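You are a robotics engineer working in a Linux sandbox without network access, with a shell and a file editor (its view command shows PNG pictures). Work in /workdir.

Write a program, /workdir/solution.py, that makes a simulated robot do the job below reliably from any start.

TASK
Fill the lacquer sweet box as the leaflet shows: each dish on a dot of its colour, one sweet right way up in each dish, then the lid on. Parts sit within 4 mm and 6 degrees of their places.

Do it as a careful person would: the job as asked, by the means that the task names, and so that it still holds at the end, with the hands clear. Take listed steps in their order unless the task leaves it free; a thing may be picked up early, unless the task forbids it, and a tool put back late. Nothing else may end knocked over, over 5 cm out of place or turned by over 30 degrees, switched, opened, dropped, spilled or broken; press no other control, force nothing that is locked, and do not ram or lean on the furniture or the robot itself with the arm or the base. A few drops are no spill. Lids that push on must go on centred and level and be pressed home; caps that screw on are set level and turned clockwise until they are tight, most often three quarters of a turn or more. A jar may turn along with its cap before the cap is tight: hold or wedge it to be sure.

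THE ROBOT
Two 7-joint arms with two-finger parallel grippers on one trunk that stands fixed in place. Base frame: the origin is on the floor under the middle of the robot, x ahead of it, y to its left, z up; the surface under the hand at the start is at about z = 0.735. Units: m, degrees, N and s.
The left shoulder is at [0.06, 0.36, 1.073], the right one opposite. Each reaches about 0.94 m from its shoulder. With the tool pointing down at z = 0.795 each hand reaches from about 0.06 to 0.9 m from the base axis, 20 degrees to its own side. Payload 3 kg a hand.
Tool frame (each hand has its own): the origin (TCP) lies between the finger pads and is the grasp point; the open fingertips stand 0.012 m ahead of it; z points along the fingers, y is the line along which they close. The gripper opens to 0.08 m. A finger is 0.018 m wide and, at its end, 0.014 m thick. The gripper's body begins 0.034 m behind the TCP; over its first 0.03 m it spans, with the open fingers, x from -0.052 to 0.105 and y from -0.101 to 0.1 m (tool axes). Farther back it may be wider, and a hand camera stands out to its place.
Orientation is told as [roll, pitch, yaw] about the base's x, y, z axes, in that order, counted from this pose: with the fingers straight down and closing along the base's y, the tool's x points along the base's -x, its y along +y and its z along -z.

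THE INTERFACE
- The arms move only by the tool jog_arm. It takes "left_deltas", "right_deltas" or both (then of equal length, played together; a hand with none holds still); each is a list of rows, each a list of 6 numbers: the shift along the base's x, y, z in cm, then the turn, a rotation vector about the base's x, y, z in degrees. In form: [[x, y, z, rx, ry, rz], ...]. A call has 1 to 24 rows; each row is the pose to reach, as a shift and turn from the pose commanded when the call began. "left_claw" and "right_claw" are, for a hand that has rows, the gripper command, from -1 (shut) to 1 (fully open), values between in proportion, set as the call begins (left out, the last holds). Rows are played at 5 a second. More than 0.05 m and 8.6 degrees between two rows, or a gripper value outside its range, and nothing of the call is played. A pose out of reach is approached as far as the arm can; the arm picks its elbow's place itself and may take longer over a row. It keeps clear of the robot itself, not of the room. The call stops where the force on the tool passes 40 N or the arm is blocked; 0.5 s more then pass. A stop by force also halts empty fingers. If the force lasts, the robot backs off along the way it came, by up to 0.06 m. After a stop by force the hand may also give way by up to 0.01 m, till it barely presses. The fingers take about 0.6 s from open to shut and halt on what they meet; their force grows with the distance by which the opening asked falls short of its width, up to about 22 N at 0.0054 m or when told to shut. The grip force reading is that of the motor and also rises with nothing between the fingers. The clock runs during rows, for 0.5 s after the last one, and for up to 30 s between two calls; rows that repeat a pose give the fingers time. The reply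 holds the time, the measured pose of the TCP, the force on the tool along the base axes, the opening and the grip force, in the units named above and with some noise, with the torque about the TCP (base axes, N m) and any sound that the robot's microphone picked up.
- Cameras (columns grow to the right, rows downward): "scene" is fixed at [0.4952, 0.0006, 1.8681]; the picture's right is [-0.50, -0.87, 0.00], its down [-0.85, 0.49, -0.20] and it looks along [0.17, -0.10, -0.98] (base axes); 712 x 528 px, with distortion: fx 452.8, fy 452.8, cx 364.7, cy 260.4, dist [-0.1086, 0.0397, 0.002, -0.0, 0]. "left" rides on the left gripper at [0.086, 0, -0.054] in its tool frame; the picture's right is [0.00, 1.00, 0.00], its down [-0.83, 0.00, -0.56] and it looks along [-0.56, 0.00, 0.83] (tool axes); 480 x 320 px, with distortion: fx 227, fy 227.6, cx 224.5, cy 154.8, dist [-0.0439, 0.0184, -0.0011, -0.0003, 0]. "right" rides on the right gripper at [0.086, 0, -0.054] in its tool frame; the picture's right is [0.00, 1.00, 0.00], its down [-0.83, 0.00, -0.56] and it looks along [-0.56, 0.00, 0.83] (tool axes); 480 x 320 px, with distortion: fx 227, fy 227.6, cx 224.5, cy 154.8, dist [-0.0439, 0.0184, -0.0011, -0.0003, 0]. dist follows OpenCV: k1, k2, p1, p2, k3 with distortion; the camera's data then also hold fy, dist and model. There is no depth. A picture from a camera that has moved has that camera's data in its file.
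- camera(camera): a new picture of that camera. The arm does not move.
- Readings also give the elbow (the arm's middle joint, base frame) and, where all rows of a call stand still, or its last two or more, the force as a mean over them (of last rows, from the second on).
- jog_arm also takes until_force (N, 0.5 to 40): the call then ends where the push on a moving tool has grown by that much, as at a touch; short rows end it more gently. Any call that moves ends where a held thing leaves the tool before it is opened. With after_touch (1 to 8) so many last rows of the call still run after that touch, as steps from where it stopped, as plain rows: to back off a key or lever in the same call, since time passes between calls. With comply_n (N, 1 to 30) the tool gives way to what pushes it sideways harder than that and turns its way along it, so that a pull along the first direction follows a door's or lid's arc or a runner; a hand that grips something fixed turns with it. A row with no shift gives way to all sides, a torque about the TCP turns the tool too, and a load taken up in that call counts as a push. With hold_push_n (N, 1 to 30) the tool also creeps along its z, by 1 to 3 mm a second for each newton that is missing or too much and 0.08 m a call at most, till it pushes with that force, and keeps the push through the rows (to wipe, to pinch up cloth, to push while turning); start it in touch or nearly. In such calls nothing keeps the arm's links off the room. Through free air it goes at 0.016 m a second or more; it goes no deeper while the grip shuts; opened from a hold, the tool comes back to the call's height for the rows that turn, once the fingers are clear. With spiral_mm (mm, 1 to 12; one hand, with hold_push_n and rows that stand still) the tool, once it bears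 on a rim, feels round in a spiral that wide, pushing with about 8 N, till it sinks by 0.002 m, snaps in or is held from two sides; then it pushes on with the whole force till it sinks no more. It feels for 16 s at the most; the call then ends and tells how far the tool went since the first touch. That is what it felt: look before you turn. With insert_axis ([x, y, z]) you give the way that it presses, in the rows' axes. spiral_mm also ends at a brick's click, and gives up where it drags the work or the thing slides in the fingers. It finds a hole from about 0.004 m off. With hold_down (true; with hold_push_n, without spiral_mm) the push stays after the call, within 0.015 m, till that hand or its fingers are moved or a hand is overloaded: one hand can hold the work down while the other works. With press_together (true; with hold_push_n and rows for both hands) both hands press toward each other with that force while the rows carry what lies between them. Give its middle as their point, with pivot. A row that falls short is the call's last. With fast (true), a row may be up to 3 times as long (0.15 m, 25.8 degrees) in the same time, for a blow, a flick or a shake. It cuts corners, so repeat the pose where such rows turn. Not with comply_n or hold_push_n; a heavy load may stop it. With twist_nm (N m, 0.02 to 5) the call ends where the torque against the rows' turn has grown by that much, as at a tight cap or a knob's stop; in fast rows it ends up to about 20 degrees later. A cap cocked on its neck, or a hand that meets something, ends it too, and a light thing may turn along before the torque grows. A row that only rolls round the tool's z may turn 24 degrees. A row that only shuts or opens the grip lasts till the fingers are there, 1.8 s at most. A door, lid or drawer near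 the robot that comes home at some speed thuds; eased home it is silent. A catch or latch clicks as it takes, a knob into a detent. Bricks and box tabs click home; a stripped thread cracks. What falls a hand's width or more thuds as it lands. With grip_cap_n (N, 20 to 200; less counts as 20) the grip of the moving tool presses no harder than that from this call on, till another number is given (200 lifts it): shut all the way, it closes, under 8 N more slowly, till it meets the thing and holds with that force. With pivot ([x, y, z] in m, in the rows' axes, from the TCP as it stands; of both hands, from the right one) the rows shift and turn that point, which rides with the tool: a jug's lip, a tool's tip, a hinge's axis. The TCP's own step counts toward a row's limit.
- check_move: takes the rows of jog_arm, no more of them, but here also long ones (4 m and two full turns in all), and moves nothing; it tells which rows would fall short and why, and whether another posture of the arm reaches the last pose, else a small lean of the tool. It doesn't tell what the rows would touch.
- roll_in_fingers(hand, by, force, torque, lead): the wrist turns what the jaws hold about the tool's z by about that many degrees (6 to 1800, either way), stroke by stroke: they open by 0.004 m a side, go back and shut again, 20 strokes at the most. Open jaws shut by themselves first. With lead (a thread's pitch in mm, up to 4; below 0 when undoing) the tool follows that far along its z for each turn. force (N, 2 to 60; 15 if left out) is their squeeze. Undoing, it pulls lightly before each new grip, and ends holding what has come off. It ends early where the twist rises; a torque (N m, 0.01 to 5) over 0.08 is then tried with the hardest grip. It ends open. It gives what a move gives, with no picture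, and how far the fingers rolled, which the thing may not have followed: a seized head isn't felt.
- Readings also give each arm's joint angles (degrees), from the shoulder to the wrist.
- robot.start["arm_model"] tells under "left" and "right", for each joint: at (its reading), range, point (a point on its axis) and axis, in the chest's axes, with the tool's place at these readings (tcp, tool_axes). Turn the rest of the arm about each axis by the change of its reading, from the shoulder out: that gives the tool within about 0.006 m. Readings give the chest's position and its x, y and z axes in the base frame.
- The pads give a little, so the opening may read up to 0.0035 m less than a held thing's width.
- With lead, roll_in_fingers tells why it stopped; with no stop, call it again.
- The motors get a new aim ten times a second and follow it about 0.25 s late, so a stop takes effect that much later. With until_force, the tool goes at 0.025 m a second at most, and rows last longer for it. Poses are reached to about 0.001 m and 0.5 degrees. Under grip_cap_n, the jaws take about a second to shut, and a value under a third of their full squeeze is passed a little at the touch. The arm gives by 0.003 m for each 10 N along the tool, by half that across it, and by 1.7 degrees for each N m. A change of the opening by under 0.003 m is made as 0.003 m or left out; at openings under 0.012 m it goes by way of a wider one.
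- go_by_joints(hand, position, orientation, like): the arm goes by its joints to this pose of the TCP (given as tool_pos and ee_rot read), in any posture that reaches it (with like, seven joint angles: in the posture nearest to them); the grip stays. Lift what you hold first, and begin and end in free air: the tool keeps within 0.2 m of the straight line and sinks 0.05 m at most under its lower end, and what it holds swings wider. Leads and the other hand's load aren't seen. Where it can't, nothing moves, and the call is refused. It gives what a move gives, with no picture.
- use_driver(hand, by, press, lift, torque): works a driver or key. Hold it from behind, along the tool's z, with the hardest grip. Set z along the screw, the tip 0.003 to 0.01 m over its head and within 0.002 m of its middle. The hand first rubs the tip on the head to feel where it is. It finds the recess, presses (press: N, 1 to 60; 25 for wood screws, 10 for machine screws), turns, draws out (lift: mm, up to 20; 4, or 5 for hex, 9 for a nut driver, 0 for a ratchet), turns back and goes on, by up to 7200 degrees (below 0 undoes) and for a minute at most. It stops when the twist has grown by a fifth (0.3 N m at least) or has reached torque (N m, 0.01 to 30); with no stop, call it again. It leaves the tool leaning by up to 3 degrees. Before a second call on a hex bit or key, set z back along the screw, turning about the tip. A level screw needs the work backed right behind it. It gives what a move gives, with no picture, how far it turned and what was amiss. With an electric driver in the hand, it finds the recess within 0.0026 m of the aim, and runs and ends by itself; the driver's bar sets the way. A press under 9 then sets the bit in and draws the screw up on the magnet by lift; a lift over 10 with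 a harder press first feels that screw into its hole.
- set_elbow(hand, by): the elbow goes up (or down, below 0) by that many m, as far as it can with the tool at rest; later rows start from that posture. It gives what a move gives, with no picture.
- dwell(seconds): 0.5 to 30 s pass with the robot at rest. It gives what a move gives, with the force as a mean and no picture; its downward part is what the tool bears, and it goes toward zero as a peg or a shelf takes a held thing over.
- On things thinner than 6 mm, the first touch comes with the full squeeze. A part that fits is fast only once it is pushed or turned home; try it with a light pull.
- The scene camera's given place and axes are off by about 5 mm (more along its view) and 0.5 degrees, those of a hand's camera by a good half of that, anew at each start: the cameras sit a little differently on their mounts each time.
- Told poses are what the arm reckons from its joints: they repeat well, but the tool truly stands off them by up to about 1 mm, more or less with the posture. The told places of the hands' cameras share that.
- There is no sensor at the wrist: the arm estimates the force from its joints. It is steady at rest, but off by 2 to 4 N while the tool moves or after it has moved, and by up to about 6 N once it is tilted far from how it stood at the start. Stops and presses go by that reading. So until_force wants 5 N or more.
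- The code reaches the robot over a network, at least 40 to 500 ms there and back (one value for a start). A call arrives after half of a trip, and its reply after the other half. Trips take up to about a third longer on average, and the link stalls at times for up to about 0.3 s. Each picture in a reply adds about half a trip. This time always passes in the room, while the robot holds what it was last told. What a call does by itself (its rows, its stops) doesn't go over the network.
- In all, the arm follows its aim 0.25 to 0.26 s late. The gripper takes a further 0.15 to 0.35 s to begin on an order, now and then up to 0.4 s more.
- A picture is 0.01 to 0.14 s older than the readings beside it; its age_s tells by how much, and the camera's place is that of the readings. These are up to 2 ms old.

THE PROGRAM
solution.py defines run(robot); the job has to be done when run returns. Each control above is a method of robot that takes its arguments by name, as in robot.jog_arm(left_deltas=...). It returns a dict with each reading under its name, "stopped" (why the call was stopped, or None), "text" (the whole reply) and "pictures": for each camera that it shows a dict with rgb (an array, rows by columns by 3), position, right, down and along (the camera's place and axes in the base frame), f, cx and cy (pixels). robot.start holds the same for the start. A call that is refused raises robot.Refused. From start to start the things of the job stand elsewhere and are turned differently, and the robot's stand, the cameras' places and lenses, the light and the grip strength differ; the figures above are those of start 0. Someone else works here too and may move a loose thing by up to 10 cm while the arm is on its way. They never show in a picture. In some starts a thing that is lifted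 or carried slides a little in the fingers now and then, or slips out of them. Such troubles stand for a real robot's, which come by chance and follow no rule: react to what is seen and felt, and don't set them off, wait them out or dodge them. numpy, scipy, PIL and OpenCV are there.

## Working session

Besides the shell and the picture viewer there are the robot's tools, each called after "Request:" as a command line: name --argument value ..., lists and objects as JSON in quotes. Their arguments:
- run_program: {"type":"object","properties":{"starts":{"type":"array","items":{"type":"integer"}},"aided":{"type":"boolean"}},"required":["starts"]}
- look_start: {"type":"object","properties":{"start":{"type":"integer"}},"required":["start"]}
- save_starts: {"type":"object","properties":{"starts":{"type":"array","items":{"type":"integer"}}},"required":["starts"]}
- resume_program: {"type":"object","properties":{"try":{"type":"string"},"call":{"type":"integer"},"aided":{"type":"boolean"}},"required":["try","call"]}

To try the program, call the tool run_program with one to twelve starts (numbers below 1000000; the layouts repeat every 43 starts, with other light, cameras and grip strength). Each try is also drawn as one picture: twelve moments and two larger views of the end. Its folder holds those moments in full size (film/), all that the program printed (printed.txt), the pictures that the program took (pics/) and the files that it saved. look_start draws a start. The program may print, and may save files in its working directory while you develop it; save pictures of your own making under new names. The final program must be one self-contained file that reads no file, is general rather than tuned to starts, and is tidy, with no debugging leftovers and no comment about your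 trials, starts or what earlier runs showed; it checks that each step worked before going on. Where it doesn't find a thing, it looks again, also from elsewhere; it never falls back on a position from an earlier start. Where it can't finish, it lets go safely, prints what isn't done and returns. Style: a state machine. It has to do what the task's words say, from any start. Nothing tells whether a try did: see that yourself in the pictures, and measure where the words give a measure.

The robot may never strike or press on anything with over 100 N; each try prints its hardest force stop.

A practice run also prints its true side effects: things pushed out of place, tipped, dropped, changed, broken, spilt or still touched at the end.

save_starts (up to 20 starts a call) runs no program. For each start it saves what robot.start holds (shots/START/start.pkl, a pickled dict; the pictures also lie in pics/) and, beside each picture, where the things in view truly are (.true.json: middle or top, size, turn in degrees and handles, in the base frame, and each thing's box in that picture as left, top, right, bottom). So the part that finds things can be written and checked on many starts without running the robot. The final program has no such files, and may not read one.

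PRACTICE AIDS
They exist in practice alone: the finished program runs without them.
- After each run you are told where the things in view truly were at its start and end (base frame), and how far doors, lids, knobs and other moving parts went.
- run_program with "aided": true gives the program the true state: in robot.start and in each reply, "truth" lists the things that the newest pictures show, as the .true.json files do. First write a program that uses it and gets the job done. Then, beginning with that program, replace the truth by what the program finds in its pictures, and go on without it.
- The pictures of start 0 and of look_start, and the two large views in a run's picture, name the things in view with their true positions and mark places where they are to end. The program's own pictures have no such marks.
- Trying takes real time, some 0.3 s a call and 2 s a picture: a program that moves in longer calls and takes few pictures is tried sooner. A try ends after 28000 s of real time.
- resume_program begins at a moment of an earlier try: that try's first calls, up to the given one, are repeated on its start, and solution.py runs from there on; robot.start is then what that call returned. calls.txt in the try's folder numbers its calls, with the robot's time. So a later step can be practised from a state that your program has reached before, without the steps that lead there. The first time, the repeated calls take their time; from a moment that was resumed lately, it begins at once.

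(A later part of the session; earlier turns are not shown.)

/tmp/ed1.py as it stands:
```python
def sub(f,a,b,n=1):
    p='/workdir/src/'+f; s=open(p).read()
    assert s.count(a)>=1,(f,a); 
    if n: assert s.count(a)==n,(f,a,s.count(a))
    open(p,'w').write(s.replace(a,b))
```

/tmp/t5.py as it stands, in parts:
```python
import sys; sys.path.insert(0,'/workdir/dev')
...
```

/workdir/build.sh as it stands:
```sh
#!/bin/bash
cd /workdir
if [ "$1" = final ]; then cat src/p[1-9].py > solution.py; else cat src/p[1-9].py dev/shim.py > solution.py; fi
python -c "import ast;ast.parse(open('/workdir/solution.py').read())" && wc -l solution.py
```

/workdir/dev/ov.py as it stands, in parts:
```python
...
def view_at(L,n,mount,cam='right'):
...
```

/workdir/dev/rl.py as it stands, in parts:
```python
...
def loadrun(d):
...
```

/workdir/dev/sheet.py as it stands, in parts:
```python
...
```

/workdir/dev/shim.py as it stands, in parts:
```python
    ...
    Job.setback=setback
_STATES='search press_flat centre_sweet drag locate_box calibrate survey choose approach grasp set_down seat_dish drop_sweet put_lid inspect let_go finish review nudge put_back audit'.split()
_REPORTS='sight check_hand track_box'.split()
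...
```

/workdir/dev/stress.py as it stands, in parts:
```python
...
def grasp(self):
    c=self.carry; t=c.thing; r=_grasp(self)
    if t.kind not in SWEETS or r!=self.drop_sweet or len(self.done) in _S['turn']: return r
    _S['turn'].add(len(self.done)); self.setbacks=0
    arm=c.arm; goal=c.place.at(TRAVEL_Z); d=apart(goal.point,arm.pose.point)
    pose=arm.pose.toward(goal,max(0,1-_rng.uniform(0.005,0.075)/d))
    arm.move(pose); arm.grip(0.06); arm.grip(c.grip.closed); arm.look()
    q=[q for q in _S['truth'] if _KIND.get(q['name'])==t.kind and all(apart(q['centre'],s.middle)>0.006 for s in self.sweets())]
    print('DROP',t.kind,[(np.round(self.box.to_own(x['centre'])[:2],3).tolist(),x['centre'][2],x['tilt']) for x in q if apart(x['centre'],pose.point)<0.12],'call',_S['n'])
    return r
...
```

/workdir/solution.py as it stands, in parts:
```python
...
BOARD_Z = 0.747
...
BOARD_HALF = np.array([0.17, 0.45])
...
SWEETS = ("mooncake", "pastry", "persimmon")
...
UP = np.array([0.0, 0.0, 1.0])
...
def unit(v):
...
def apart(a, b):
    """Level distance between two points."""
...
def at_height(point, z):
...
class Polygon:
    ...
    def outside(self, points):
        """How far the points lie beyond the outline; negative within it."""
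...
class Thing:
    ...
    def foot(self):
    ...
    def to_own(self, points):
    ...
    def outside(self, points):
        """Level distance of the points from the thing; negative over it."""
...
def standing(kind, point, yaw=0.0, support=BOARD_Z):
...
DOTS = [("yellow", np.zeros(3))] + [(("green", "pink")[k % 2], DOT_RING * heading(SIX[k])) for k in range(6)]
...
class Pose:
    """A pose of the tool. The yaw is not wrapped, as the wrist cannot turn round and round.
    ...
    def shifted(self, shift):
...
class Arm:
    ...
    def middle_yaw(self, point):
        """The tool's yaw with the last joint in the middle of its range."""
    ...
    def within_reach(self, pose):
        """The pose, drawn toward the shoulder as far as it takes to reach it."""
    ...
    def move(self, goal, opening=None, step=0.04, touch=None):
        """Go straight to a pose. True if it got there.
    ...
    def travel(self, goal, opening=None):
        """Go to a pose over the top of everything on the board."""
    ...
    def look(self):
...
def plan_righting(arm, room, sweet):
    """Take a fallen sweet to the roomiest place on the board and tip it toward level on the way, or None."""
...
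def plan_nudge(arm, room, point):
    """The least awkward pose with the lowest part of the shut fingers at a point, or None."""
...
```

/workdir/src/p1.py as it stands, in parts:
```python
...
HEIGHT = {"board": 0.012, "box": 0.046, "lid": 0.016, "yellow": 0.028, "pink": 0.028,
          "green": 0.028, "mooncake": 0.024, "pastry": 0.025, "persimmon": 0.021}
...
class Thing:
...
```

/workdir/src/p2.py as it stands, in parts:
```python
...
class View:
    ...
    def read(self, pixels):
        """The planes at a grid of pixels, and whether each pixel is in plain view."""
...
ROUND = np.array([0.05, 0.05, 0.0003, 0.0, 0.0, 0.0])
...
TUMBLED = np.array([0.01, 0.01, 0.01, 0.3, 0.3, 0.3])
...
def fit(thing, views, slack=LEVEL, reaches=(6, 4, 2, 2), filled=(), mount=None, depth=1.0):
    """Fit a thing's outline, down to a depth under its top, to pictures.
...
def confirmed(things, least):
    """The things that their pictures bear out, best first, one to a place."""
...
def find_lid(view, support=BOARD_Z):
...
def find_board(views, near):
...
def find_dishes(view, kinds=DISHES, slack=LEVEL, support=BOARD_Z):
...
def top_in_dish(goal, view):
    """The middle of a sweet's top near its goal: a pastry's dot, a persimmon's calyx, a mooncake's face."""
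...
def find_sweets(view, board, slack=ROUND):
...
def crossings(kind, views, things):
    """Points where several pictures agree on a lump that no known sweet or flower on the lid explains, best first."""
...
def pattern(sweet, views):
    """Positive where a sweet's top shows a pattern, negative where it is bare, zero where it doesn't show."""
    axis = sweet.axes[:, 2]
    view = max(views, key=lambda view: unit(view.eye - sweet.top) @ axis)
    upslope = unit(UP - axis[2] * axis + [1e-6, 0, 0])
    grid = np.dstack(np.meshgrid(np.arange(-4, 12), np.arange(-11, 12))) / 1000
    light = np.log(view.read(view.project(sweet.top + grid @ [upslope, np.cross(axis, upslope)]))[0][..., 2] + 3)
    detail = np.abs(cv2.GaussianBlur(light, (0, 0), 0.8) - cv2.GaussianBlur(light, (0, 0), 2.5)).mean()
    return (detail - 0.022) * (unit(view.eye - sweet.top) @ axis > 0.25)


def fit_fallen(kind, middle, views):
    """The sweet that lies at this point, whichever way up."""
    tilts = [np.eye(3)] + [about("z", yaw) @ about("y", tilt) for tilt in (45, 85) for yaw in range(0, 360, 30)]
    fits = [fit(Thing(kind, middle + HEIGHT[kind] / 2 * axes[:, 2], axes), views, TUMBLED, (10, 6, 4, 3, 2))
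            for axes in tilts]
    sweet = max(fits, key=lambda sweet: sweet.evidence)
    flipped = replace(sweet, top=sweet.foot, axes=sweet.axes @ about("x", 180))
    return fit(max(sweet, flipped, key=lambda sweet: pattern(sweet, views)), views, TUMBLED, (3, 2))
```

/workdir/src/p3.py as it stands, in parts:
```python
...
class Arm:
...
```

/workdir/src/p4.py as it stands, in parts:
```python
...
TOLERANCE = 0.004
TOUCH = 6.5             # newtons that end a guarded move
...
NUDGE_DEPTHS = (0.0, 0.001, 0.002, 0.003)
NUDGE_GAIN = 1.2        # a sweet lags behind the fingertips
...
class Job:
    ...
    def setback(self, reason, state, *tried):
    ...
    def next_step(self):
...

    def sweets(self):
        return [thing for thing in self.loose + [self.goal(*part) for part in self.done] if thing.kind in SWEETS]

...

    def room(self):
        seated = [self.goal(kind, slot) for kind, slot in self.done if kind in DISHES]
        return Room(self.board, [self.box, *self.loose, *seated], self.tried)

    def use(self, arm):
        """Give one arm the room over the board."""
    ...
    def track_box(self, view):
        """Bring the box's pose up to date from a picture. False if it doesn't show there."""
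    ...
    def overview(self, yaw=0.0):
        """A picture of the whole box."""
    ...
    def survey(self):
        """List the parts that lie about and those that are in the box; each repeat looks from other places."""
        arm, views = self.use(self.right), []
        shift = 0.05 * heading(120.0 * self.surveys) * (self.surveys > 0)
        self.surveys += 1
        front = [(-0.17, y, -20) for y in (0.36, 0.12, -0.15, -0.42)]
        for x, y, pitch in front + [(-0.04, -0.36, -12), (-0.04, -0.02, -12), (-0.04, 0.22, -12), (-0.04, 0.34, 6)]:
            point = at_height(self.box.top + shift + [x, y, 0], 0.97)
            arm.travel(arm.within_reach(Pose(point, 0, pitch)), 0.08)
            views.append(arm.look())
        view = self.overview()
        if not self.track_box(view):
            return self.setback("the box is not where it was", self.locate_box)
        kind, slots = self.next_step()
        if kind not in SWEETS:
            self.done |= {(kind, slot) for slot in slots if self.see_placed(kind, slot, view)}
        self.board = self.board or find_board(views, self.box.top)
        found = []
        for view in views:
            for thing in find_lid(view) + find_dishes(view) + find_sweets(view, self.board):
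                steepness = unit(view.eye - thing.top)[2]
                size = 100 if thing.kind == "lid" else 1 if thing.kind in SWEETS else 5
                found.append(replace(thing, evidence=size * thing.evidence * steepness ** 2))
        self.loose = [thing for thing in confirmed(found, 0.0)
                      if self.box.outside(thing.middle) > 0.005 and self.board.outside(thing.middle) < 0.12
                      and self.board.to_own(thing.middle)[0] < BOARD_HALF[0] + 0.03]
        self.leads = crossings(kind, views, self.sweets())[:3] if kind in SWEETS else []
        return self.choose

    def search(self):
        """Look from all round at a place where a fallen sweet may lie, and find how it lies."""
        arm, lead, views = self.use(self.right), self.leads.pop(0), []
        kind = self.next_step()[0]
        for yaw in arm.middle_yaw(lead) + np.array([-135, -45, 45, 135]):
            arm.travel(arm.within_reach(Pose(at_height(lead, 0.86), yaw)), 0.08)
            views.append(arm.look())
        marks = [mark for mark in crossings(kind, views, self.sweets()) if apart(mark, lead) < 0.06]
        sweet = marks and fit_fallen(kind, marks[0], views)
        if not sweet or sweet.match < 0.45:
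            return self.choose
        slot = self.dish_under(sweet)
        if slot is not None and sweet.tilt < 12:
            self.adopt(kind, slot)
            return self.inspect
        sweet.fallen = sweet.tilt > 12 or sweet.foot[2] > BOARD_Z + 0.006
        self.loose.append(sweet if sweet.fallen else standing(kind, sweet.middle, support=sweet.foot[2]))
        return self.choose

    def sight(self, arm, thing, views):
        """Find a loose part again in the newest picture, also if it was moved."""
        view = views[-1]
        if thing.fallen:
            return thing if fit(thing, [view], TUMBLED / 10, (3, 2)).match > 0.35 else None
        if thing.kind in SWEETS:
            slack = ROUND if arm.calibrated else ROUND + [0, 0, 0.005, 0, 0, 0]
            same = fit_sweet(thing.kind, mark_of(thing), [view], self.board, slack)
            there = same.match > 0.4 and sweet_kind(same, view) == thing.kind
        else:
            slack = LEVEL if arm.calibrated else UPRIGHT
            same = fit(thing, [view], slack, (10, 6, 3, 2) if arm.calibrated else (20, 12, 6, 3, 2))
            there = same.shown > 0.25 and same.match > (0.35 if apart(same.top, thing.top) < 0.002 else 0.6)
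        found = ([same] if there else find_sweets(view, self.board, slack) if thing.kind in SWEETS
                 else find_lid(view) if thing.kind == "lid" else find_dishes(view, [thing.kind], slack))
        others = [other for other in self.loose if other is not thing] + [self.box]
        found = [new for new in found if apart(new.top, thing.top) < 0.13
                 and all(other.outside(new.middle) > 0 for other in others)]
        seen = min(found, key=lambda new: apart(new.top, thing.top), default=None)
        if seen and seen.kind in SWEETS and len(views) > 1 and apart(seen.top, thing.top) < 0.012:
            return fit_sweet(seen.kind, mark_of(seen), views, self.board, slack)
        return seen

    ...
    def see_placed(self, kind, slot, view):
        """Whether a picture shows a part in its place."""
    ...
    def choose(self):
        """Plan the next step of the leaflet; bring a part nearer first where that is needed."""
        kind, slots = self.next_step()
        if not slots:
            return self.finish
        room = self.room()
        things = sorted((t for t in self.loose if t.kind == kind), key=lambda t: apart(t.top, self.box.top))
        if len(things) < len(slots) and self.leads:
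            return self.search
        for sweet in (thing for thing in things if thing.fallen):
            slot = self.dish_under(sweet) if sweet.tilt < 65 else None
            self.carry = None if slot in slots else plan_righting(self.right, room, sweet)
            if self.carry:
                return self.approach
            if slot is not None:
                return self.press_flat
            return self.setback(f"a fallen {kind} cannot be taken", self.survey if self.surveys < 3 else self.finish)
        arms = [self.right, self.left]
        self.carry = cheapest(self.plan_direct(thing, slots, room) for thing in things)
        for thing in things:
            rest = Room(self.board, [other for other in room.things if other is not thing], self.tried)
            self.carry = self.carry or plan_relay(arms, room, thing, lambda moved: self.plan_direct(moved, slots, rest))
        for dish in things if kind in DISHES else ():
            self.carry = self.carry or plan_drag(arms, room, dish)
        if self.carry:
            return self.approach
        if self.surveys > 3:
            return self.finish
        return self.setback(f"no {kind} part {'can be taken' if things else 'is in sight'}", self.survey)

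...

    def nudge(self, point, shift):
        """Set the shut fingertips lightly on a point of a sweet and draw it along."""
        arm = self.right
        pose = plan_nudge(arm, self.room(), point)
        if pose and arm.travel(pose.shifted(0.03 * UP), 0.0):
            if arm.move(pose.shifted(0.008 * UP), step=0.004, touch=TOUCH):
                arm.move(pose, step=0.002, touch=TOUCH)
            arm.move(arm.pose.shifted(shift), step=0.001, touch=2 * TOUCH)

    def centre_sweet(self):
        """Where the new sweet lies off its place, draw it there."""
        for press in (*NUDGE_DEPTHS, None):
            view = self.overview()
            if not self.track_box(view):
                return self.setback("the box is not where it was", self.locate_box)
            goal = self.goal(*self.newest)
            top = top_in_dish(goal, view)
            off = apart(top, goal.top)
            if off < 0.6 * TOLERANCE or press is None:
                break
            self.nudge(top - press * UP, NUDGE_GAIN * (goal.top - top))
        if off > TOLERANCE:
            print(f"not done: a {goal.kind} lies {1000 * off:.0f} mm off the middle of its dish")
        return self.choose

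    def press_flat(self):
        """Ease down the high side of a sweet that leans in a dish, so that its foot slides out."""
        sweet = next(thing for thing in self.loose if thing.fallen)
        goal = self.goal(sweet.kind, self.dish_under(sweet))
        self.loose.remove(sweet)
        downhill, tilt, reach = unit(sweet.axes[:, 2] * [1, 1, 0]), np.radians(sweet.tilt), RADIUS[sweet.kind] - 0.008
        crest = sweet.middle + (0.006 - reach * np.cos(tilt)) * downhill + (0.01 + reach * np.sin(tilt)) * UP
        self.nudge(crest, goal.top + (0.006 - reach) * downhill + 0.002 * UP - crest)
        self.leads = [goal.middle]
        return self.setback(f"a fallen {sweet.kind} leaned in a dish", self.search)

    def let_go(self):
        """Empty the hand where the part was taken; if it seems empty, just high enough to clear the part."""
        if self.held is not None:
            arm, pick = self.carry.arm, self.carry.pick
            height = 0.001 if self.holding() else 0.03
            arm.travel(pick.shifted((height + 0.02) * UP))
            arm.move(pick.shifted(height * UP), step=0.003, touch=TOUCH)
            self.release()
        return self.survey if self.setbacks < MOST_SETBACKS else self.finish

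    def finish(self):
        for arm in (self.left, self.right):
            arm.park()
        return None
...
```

```bash
cd /workdir/dev && cat > /tmp/e.py <<'EOF'
exec(open('/tmp/ed1.py').read())
sub('p2.py','views, TUMBLED, (3, 2))','views, TUMBLED, (6, 4, 3, 2))')
s=open('/workdir/src/p4.py').read()

# survey
old=s[s.index('        view = self.overview()\n        if not self.track_box(view):\n            return self.setback("the box is not where it was", self.locate_box)\n        kind, slots = self.next_step()'):s.index('    def sight(self')]
new='''        view = self.overview()
        if not self.track_box(view):
            return self.setback("the box is not where it was", self.locate_box)
        kind, slots = self.next_step()
        if kind not in SWEETS:
            self.done |= {(kind, slot) for slot in slots if self.see_placed(kind, slot, view)}
        self.board = self.board or find_board(views, self.box.top)
        found, former = [], self.loose + ([self.carry.thing] if self.carry else [])
        for view in views:
            for thing in find_lid(view) + find_dishes(view) + find_sweets(view, self.board):
                steepness = unit(view.eye - thing.top)[2]
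                size = 100 if thing.kind == "lid" else 1 if thing.kind in SWEETS else 5
                found.append(replace(thing, evidence=size * thing.evidence * steepness ** 2))
        self.loose = [thing for thing in confirmed(found, 0.0)
                      if self.box.outside(thing.middle) > 0.005 and self.board.outside(thing.middle) < 0.12
                      and self.board.to_own(thing.middle)[0] < BOARD_HALF[0] + 0.03]
        self.leads = []
        if kind in SWEETS:
            self.gather_leads(kind, len(slots), former, views)
        return self.choose

    def gather_leads(self, kind, count, former, views):
        """A sweet in a new place may have fallen there, and so may one that is missing."""
        # seen from beneath, a persimmon looks like a mooncake
        strays = [thing for thing in self.loose if thing.kind in (kind, "mooncake")
                  and all(old.fallen or apart(thing.top, old.top) > 0.015 for old in former)]
        self.loose = [thing for thing in self.loose if thing not in strays]
        if strays or sum(thing.kind == kind for thing in self.loose) < count:
            views = views + [self.overview(yaw) for yaw in (0, 90, 170, -70)]
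            self.leads = crossings(kind, views, self.known())[:4] + [stray.middle for stray in strays]

    def search(self):
        """Look from all round at a place where a fallen sweet may lie, and find how it lies."""
        arm, lead, views = self.use(self.right), self.leads.pop(0), []
        kind = self.next_step()[0]
        for yaw in arm.middle_yaw(lead) + np.array([-135, -45, 45, 135]):
            arm.travel(arm.within_reach(Pose(at_height(lead, 0.86), yaw)), 0.08)
            views.append(arm.look())
        fits = [fit_fallen(kind, point, views) for point in crossings(kind, views, self.known())
                if apart(point, lead) < 0.06]
        for sweet in confirmed(fits, 0.5)[:1]:
            sweet.fallen = sweet.tilt > 12 or sweet.foot[2] > BOARD_Z + 0.005
            self.loose.append(sweet if sweet.fallen else standing(kind, sweet.middle, support=sweet.foot[2]))
        return self.choose

'''
s=s.replace(old,new)

old=s[s.index('    def sweets(self):'):s.index('    def room(self):')]
new='''    def known(self):
        return self.loose + [self.goal(*part) for part in self.done]

'''
s=s.replace(old,new)

old=s[s.index('        if len(things) < len(slots) and self.leads:'):s.index('        arms = [self.right, self.left]\n')]
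new='''        for sweet in (thing for thing in things if thing.fallen):
            self.carry = plan_righting(self.right, room, sweet)
            return self.approach if self.carry else self.adopt
        if len(things) < len(slots) and self.leads:
            return self.search
'''
s=s.replace(old,new)

old=s[s.index('    def nudge(self, point'):s.index('    def let_go(self)')]
new='''    def centre_sweet(self):
        """Where the new sweet lies off its place, set the shut fingertips lightly on it and draw it there."""
        arm = self.right
        for press in (*NUDGE_DEPTHS, None):
            view = self.overview()
            if not self.track_box(view):
                return self.setback("the box is not where it was", self.locate_box)
            goal = self.goal(*self.newest)
            top = top_in_dish(goal, view)
            off = apart(top, goal.top)
            if off < 0.6 * TOLERANCE or press is None:
                break
            pose = plan_nudge(arm, self.room(), top - press * UP)
            if pose and arm.travel(pose.shifted(0.03 * UP), 0.0):
                if arm.move(pose.shifted(0.008 * UP), step=0.004, touch=TOUCH):
                    arm.move(pose, step=0.002, touch=TOUCH)
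                arm.move(arm.pose.shifted(NUDGE_GAIN * (goal.top - top)), step=0.001, touch=2 * TOUCH)
        if off > TOLERANCE:
            print(f"not done: a {goal.kind} lies {1000 * off:.0f} mm off the middle of its dish")
        return self.choose

    def adopt(self):
        """Leave a sweet that fell right way up into a dish; if that was meant for another kind, the two swap."""
        sweet = next(thing for thing in self.loose if thing.fallen)
        self.loose.remove(sweet)
        kind = sweet.kind
        slot = min(range(len(DOTS)), key=lambda slot: apart(self.goal(kind, slot).top, sweet.middle))
        if not (sweet.tilt < 50 and all((other, slot) not in self.done for other in SWEETS)
                and apart(self.goal(kind, slot).top, sweet.middle) < 0.02
                and self.see_placed(kind, slot, self.overview())):
            return self.setback(f"a fallen {kind} cannot be taken", self.search if self.leads else self.finish)
        if slot not in self.steps[kind]:
            spare = self.next_step()[1][0]
            for other in SWEETS:
                self.steps[other] = [{slot: spare, spare: slot}.get(k, k) for k in self.steps[other]]
            print(f"not as the leaflet shows: a {kind} fell into a {DOTS[slot][0]} dish and cannot be taken out")
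        self.newest = (kind, slot)
        return self.inspect

'''
s=s.replace(old,new)
open('/workdir/src/p4.py','w').write(s)
sub('../dev/shim.py',"search press_flat centre_sweet","search adopt centre_sweet")
sub('../dev/stress.py',"for s in self.sweets())","for s in self.known() if s.kind in SWEETS)")
EOF
python /tmp/e.py; cd /workdir; ./build.sh; python -m pyflakes solution.py 2>/dev/null | head; grep -n "self.leads" src/p4.py
```

```text
1746 solution.py
30:        self.leads = []         # points where a fallen sweet may lie
170:        self.leads = []
183:            self.leads = crossings(kind, views, self.known())[:4] + [stray.middle for stray in strays]
187:        arm, lead, views = self.use(self.right), self.leads.pop(0), []
291:        if len(things) < len(slots) and self.leads:
375:            self.leads = [carry.goal.middle]
475:            return self.setback(f"a fallen {kind} cannot be taken", self.search if self.leads else self.finish)
```

```bash
cd /workdir/dev && cat > /tmp/e.py <<'EOF'
exec(open('/tmp/ed1.py').read())
sub('p4.py','''            return self.setback(f"a fallen {kind} cannot be taken", self.search if self.leads else self.finish)
''','''            again = self.search if self.leads else self.survey if self.surveys < 3 else self.finish
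            return self.setback(f"a fallen {kind} cannot be taken", again)
''')
sub('p4.py','self.leads = [carry.goal.middle]','self.leads.insert(0, carry.goal.middle)')
sub('p4.py','apart(thing.top, old.top) > 0.015 for old','apart(thing.middle, old.middle) > 0.008 for old')
EOF
python /tmp/e.py; cd /workdir; cat src/p[1-9].py dev/shim.py dev/stress.py > solution.py; python -c "import ast;ast.parse(open('/workdir/solution.py').read())"; (python /tmp/t5.py 0 mooncake > /tmp/o0 & python /tmp/t5.py 1 mooncake > /tmp/o1; wait); sort -n /tmp/o0 /tmp/o1
```

```text
Traceback (most recent call last):
  File "/tmp/t5.py", line 2, in <module>
    from strayv import *
  File "/workdir/dev/strayv.py", line 2, in <module>
    cases=pickle.load(open('strays.pkl','rb')); _L={}
                      ~~~~^^^^^^^^^^^^^^^^^^^
FileNotFoundError: [Errno 2] No such file or directory: 'strays.pkl'
Traceback (most recent call last):
  File "/tmp/t5.py", line 2, in <module>
    from strayv import *
  File "/workdir/dev/strayv.py", line 2, in <module>
    cases=pickle.load(open('strays.pkl','rb')); _L={}
                      ~~~~^^^^^^^^^^^^^^^^^^^
FileNotFoundError: [Errno 2] No such file or directory: 'strays.pkl'
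```

```bash
cd /workdir/dev; for k in mooncake persimmon; do (python /tmp/t5.py 0 $k > /tmp/o0 & python /tmp/t5.py 1 $k > /tmp/o1; wait); sort -n /tmp/o0 /tmp/o1; done
```

```text
0 mooncake 90 0.778 TRUE  0 tilt 92 m 0.77 err [0, -1, 1] mark [1, 0, 5] 0.0 -0.011 1.1s
2 mooncake 74 0.784 TRUE  0 tilt 74 m 0.64 err [0, -1, 2] mark [0, -1, 7] 0.019 0.0 1.1s
7 mooncake 23 0.8 TRUE  0 tilt 21 m 0.88 err [0, 0, 0] mark [1, 1, 3] 0.017 0.0 1.1s
12 mooncake 90 0.778 TRUE  0 tilt 91 m 0.79 err [1, 2, 1] mark [2, 3, 9] 0.051 -0.011 1.2s
13 mooncake 90 0.768 TRUE  0 tilt 89 m 0.79 err [1, 1, 1] mark [0, 0, 9] 0.009 0.0 1.0s
20 mooncake 90 0.768 TRUE  0 tilt 88 m 0.73 err [0, 1, 1] mark [0, 2, 5] 0.023 0.0 1.2s
21 mooncake 124 0.781 TRUE  0 tilt 122 m 0.80 err [0, 0, 1] mark [-1, -1, 4] 0.0 -0.011 1.1s
23 mooncake 90 0.778 TRUE  0 tilt 91 m 0.71 err [0, 1, 1] mark [3, 0, 5] 0.06 -0.006 1.1s
26 mooncake 90 0.778 TRUE  0 tilt 91 m 0.86 err [0, 0, 1] mark [0, 2, 3] 0.0 -0.011 1.1s
28 mooncake 23 0.795 TRUE  0 tilt 24 m 0.81 err [0, 1, 1] mark [-2, -1, -2] 0.005 0.0 1.1s
34 mooncake 90 0.778 TRUE  0 tilt 89 m 0.84 err [0, 0, 1] mark [-1, 0, 5] 0.0 -0.005 1.0s
35 mooncake 180 0.769 TRUE  0 tilt 161 m 0.77 err [0, 0, 4] mark [-2, 1, 8] 0.0 -0.004 1.1s
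38 mooncake 90 0.778 TRUE  0 tilt 77 m 0.45 err [1, -3, 4] mark [2, 0, 5] 0.033 -0.0 1.0s
40 mooncake 90 0.768 TRUE  0 tilt 88 m 0.84 err [0, 1, 1] mark [0, 1, 9] 0.035 -0.0 1.0s
46 mooncake 58 0.786 TRUE  0 tilt 55 m 0.70 err [0, 0, -1] mark [1, -1, 3] 0.008 0.0 1.0s
4 persimmon 180 0.767 TRUE  0 tilt 178 m 0.76 err [1, 1, 5] mark [1, 0, 6] 0.0 -0.012 1.1s
10 persimmon 106 0.777 TRUE  0 tilt 71 m 0.79 err [1, 0, 2] mark [-1, 2, 6] 0.001 0.0 1.0s
22 persimmon 127 0.776 TRUE  0 tilt 126 m 0.77 err [0, 1, 2] mark [-1, 1, -1] 0.0 -0.013 1.0s
27 persimmon 25 0.773 TRUE  0 tilt 24 m 0.60 err [-1, 1, 0] mark [2, 0, 2] 0.062 -0.0 1.1s
30 persimmon 42 0.775 TRUE  0 tilt 42 m 0.74 err [0, -1, 0] mark [-4, 2, 2] 0.056 0.0 1.0s
```

```bash
cd /workdir/dev; cat > /tmp/t6.py <<'EOF'
import sys; sys.path.insert(0,'/workdir/dev')
from ov import *
K={'mooncake':'mooncake','white pastry':'pastry','dried persimmon':'persimmon'}
out=[]
runs=[d for d in sorted(glob.glob('/workdir/runs/0[234]*_start*')) if os.path.exists(d+'/log.pkl')][int(sys.argv[1])::2]
for d in runs:
    try: L=loadrun(d)
    except Exception: continue
    if 'right' not in L['start']['pictures'] or 'arm_model' not in L['start']: continue
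    class R: start=L['start']
    try: mount=Arm(R,'right',dict(L['start'])).mount
    except Exception: continue
    s=dict(L['start']); cnt={}
    for n,e in enumerate(L['log'],1):
        if 'reply' not in e: continue
        if e['call']!='camera': s.update(e['reply']); continue
        T=e['reply'].get('truth')
        if not T or 'right' not in e['reply']['pictures'] or n not in L['files']: continue
        T=T['things'] if isinstance(T,dict) else T
        tcp=np.array(s['right_tool_pos'])
        if not 0.845<tcp[2]<0.875 or s['right_opening']<0.05: continue
        for q in T:
            if q['name'] in K and 'centre' in q and apart(q['centre'],tcp)<0.012 and q['centre'][2]<0.7605 and (q.get('tilt',0)<5 or q['tilt']>175):
                k=K[q['name']]; key=(k,q.get('tilt',0)>90); cnt[key]=cnt.get(key,0)+1
                if cnt[key]>4: continue
                v=view_at(L,n,mount); t=fit(Thing(k,np.array(q['centre'])+UP*HEIGHT[k]/2),[v],ROUND+[0,0,0.005,0,0,0],(10,6,3,2))
                if t.match>0.5: out.append((k,key[1],pattern(t,[v])+0.022,d,n))
pickle.dump(out,open(f'/tmp/pat{sys.argv[1]}.pkl','wb'))
EOF
python /tmp/t6.py 0 & python /tmp/t6.py 1; wait; python - <<'EOF'
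import pickle,numpy as np
o=pickle.load(open('/tmp/pat0.pkl','rb'))+pickle.load(open('/tmp/pat1.pkl','rb'))
for k in('mooncake','pastry','persimmon'):
    for f in(False,True):
        a=[x for x in o if x[0]==k and x[1]==f]
        if a: print(k,f,len(a),np.round(np.percentile([x[2] for x in a],[0,2,10,50,90,100]),3),[(x[3][-14:],x[4]) for x in sorted(a,key=lambda x:x[2])[:4]])
EOF
```

```text
mooncake False 176 [0.024 0.028 0.035 0.046 0.061 0.078] [('ns/022_start35', 201), ('uns/028_start3', 313), ('uns/040_start8', 291), ('ns/028_start30', 222)]
mooncake True 3 [0.007 0.007 0.008 0.01  0.011 0.012] [('uns/040_start5', 506), ('ns/040_start27', 353), ('uns/040_start8', 386)]
pastry False 187 [0.033 0.036 0.039 0.044 0.049 0.066] [('uns/022_start4', 295), ('ns/028_start21', 360), ('uns/022_start4', 338), ('ns/036_start38', 394)]
persimmon False 67 [0.06  0.063 0.065 0.074 0.078 0.099] [('uns/022_start4', 389), ('ns/036_start38', 441), ('ns/026_start36', 408), ('ns/039_start11', 254)]
```

```bash
cd /workdir; sed -i 's/(detail - 0.022)/(detail - 0.02)/' src/p2.py; cat src/p[1-9].py dev/shim.py dev/stress.py > solution.py; python -c "import ast;ast.parse(open('/workdir/solution.py').read())"
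```

```text
(no output)
```

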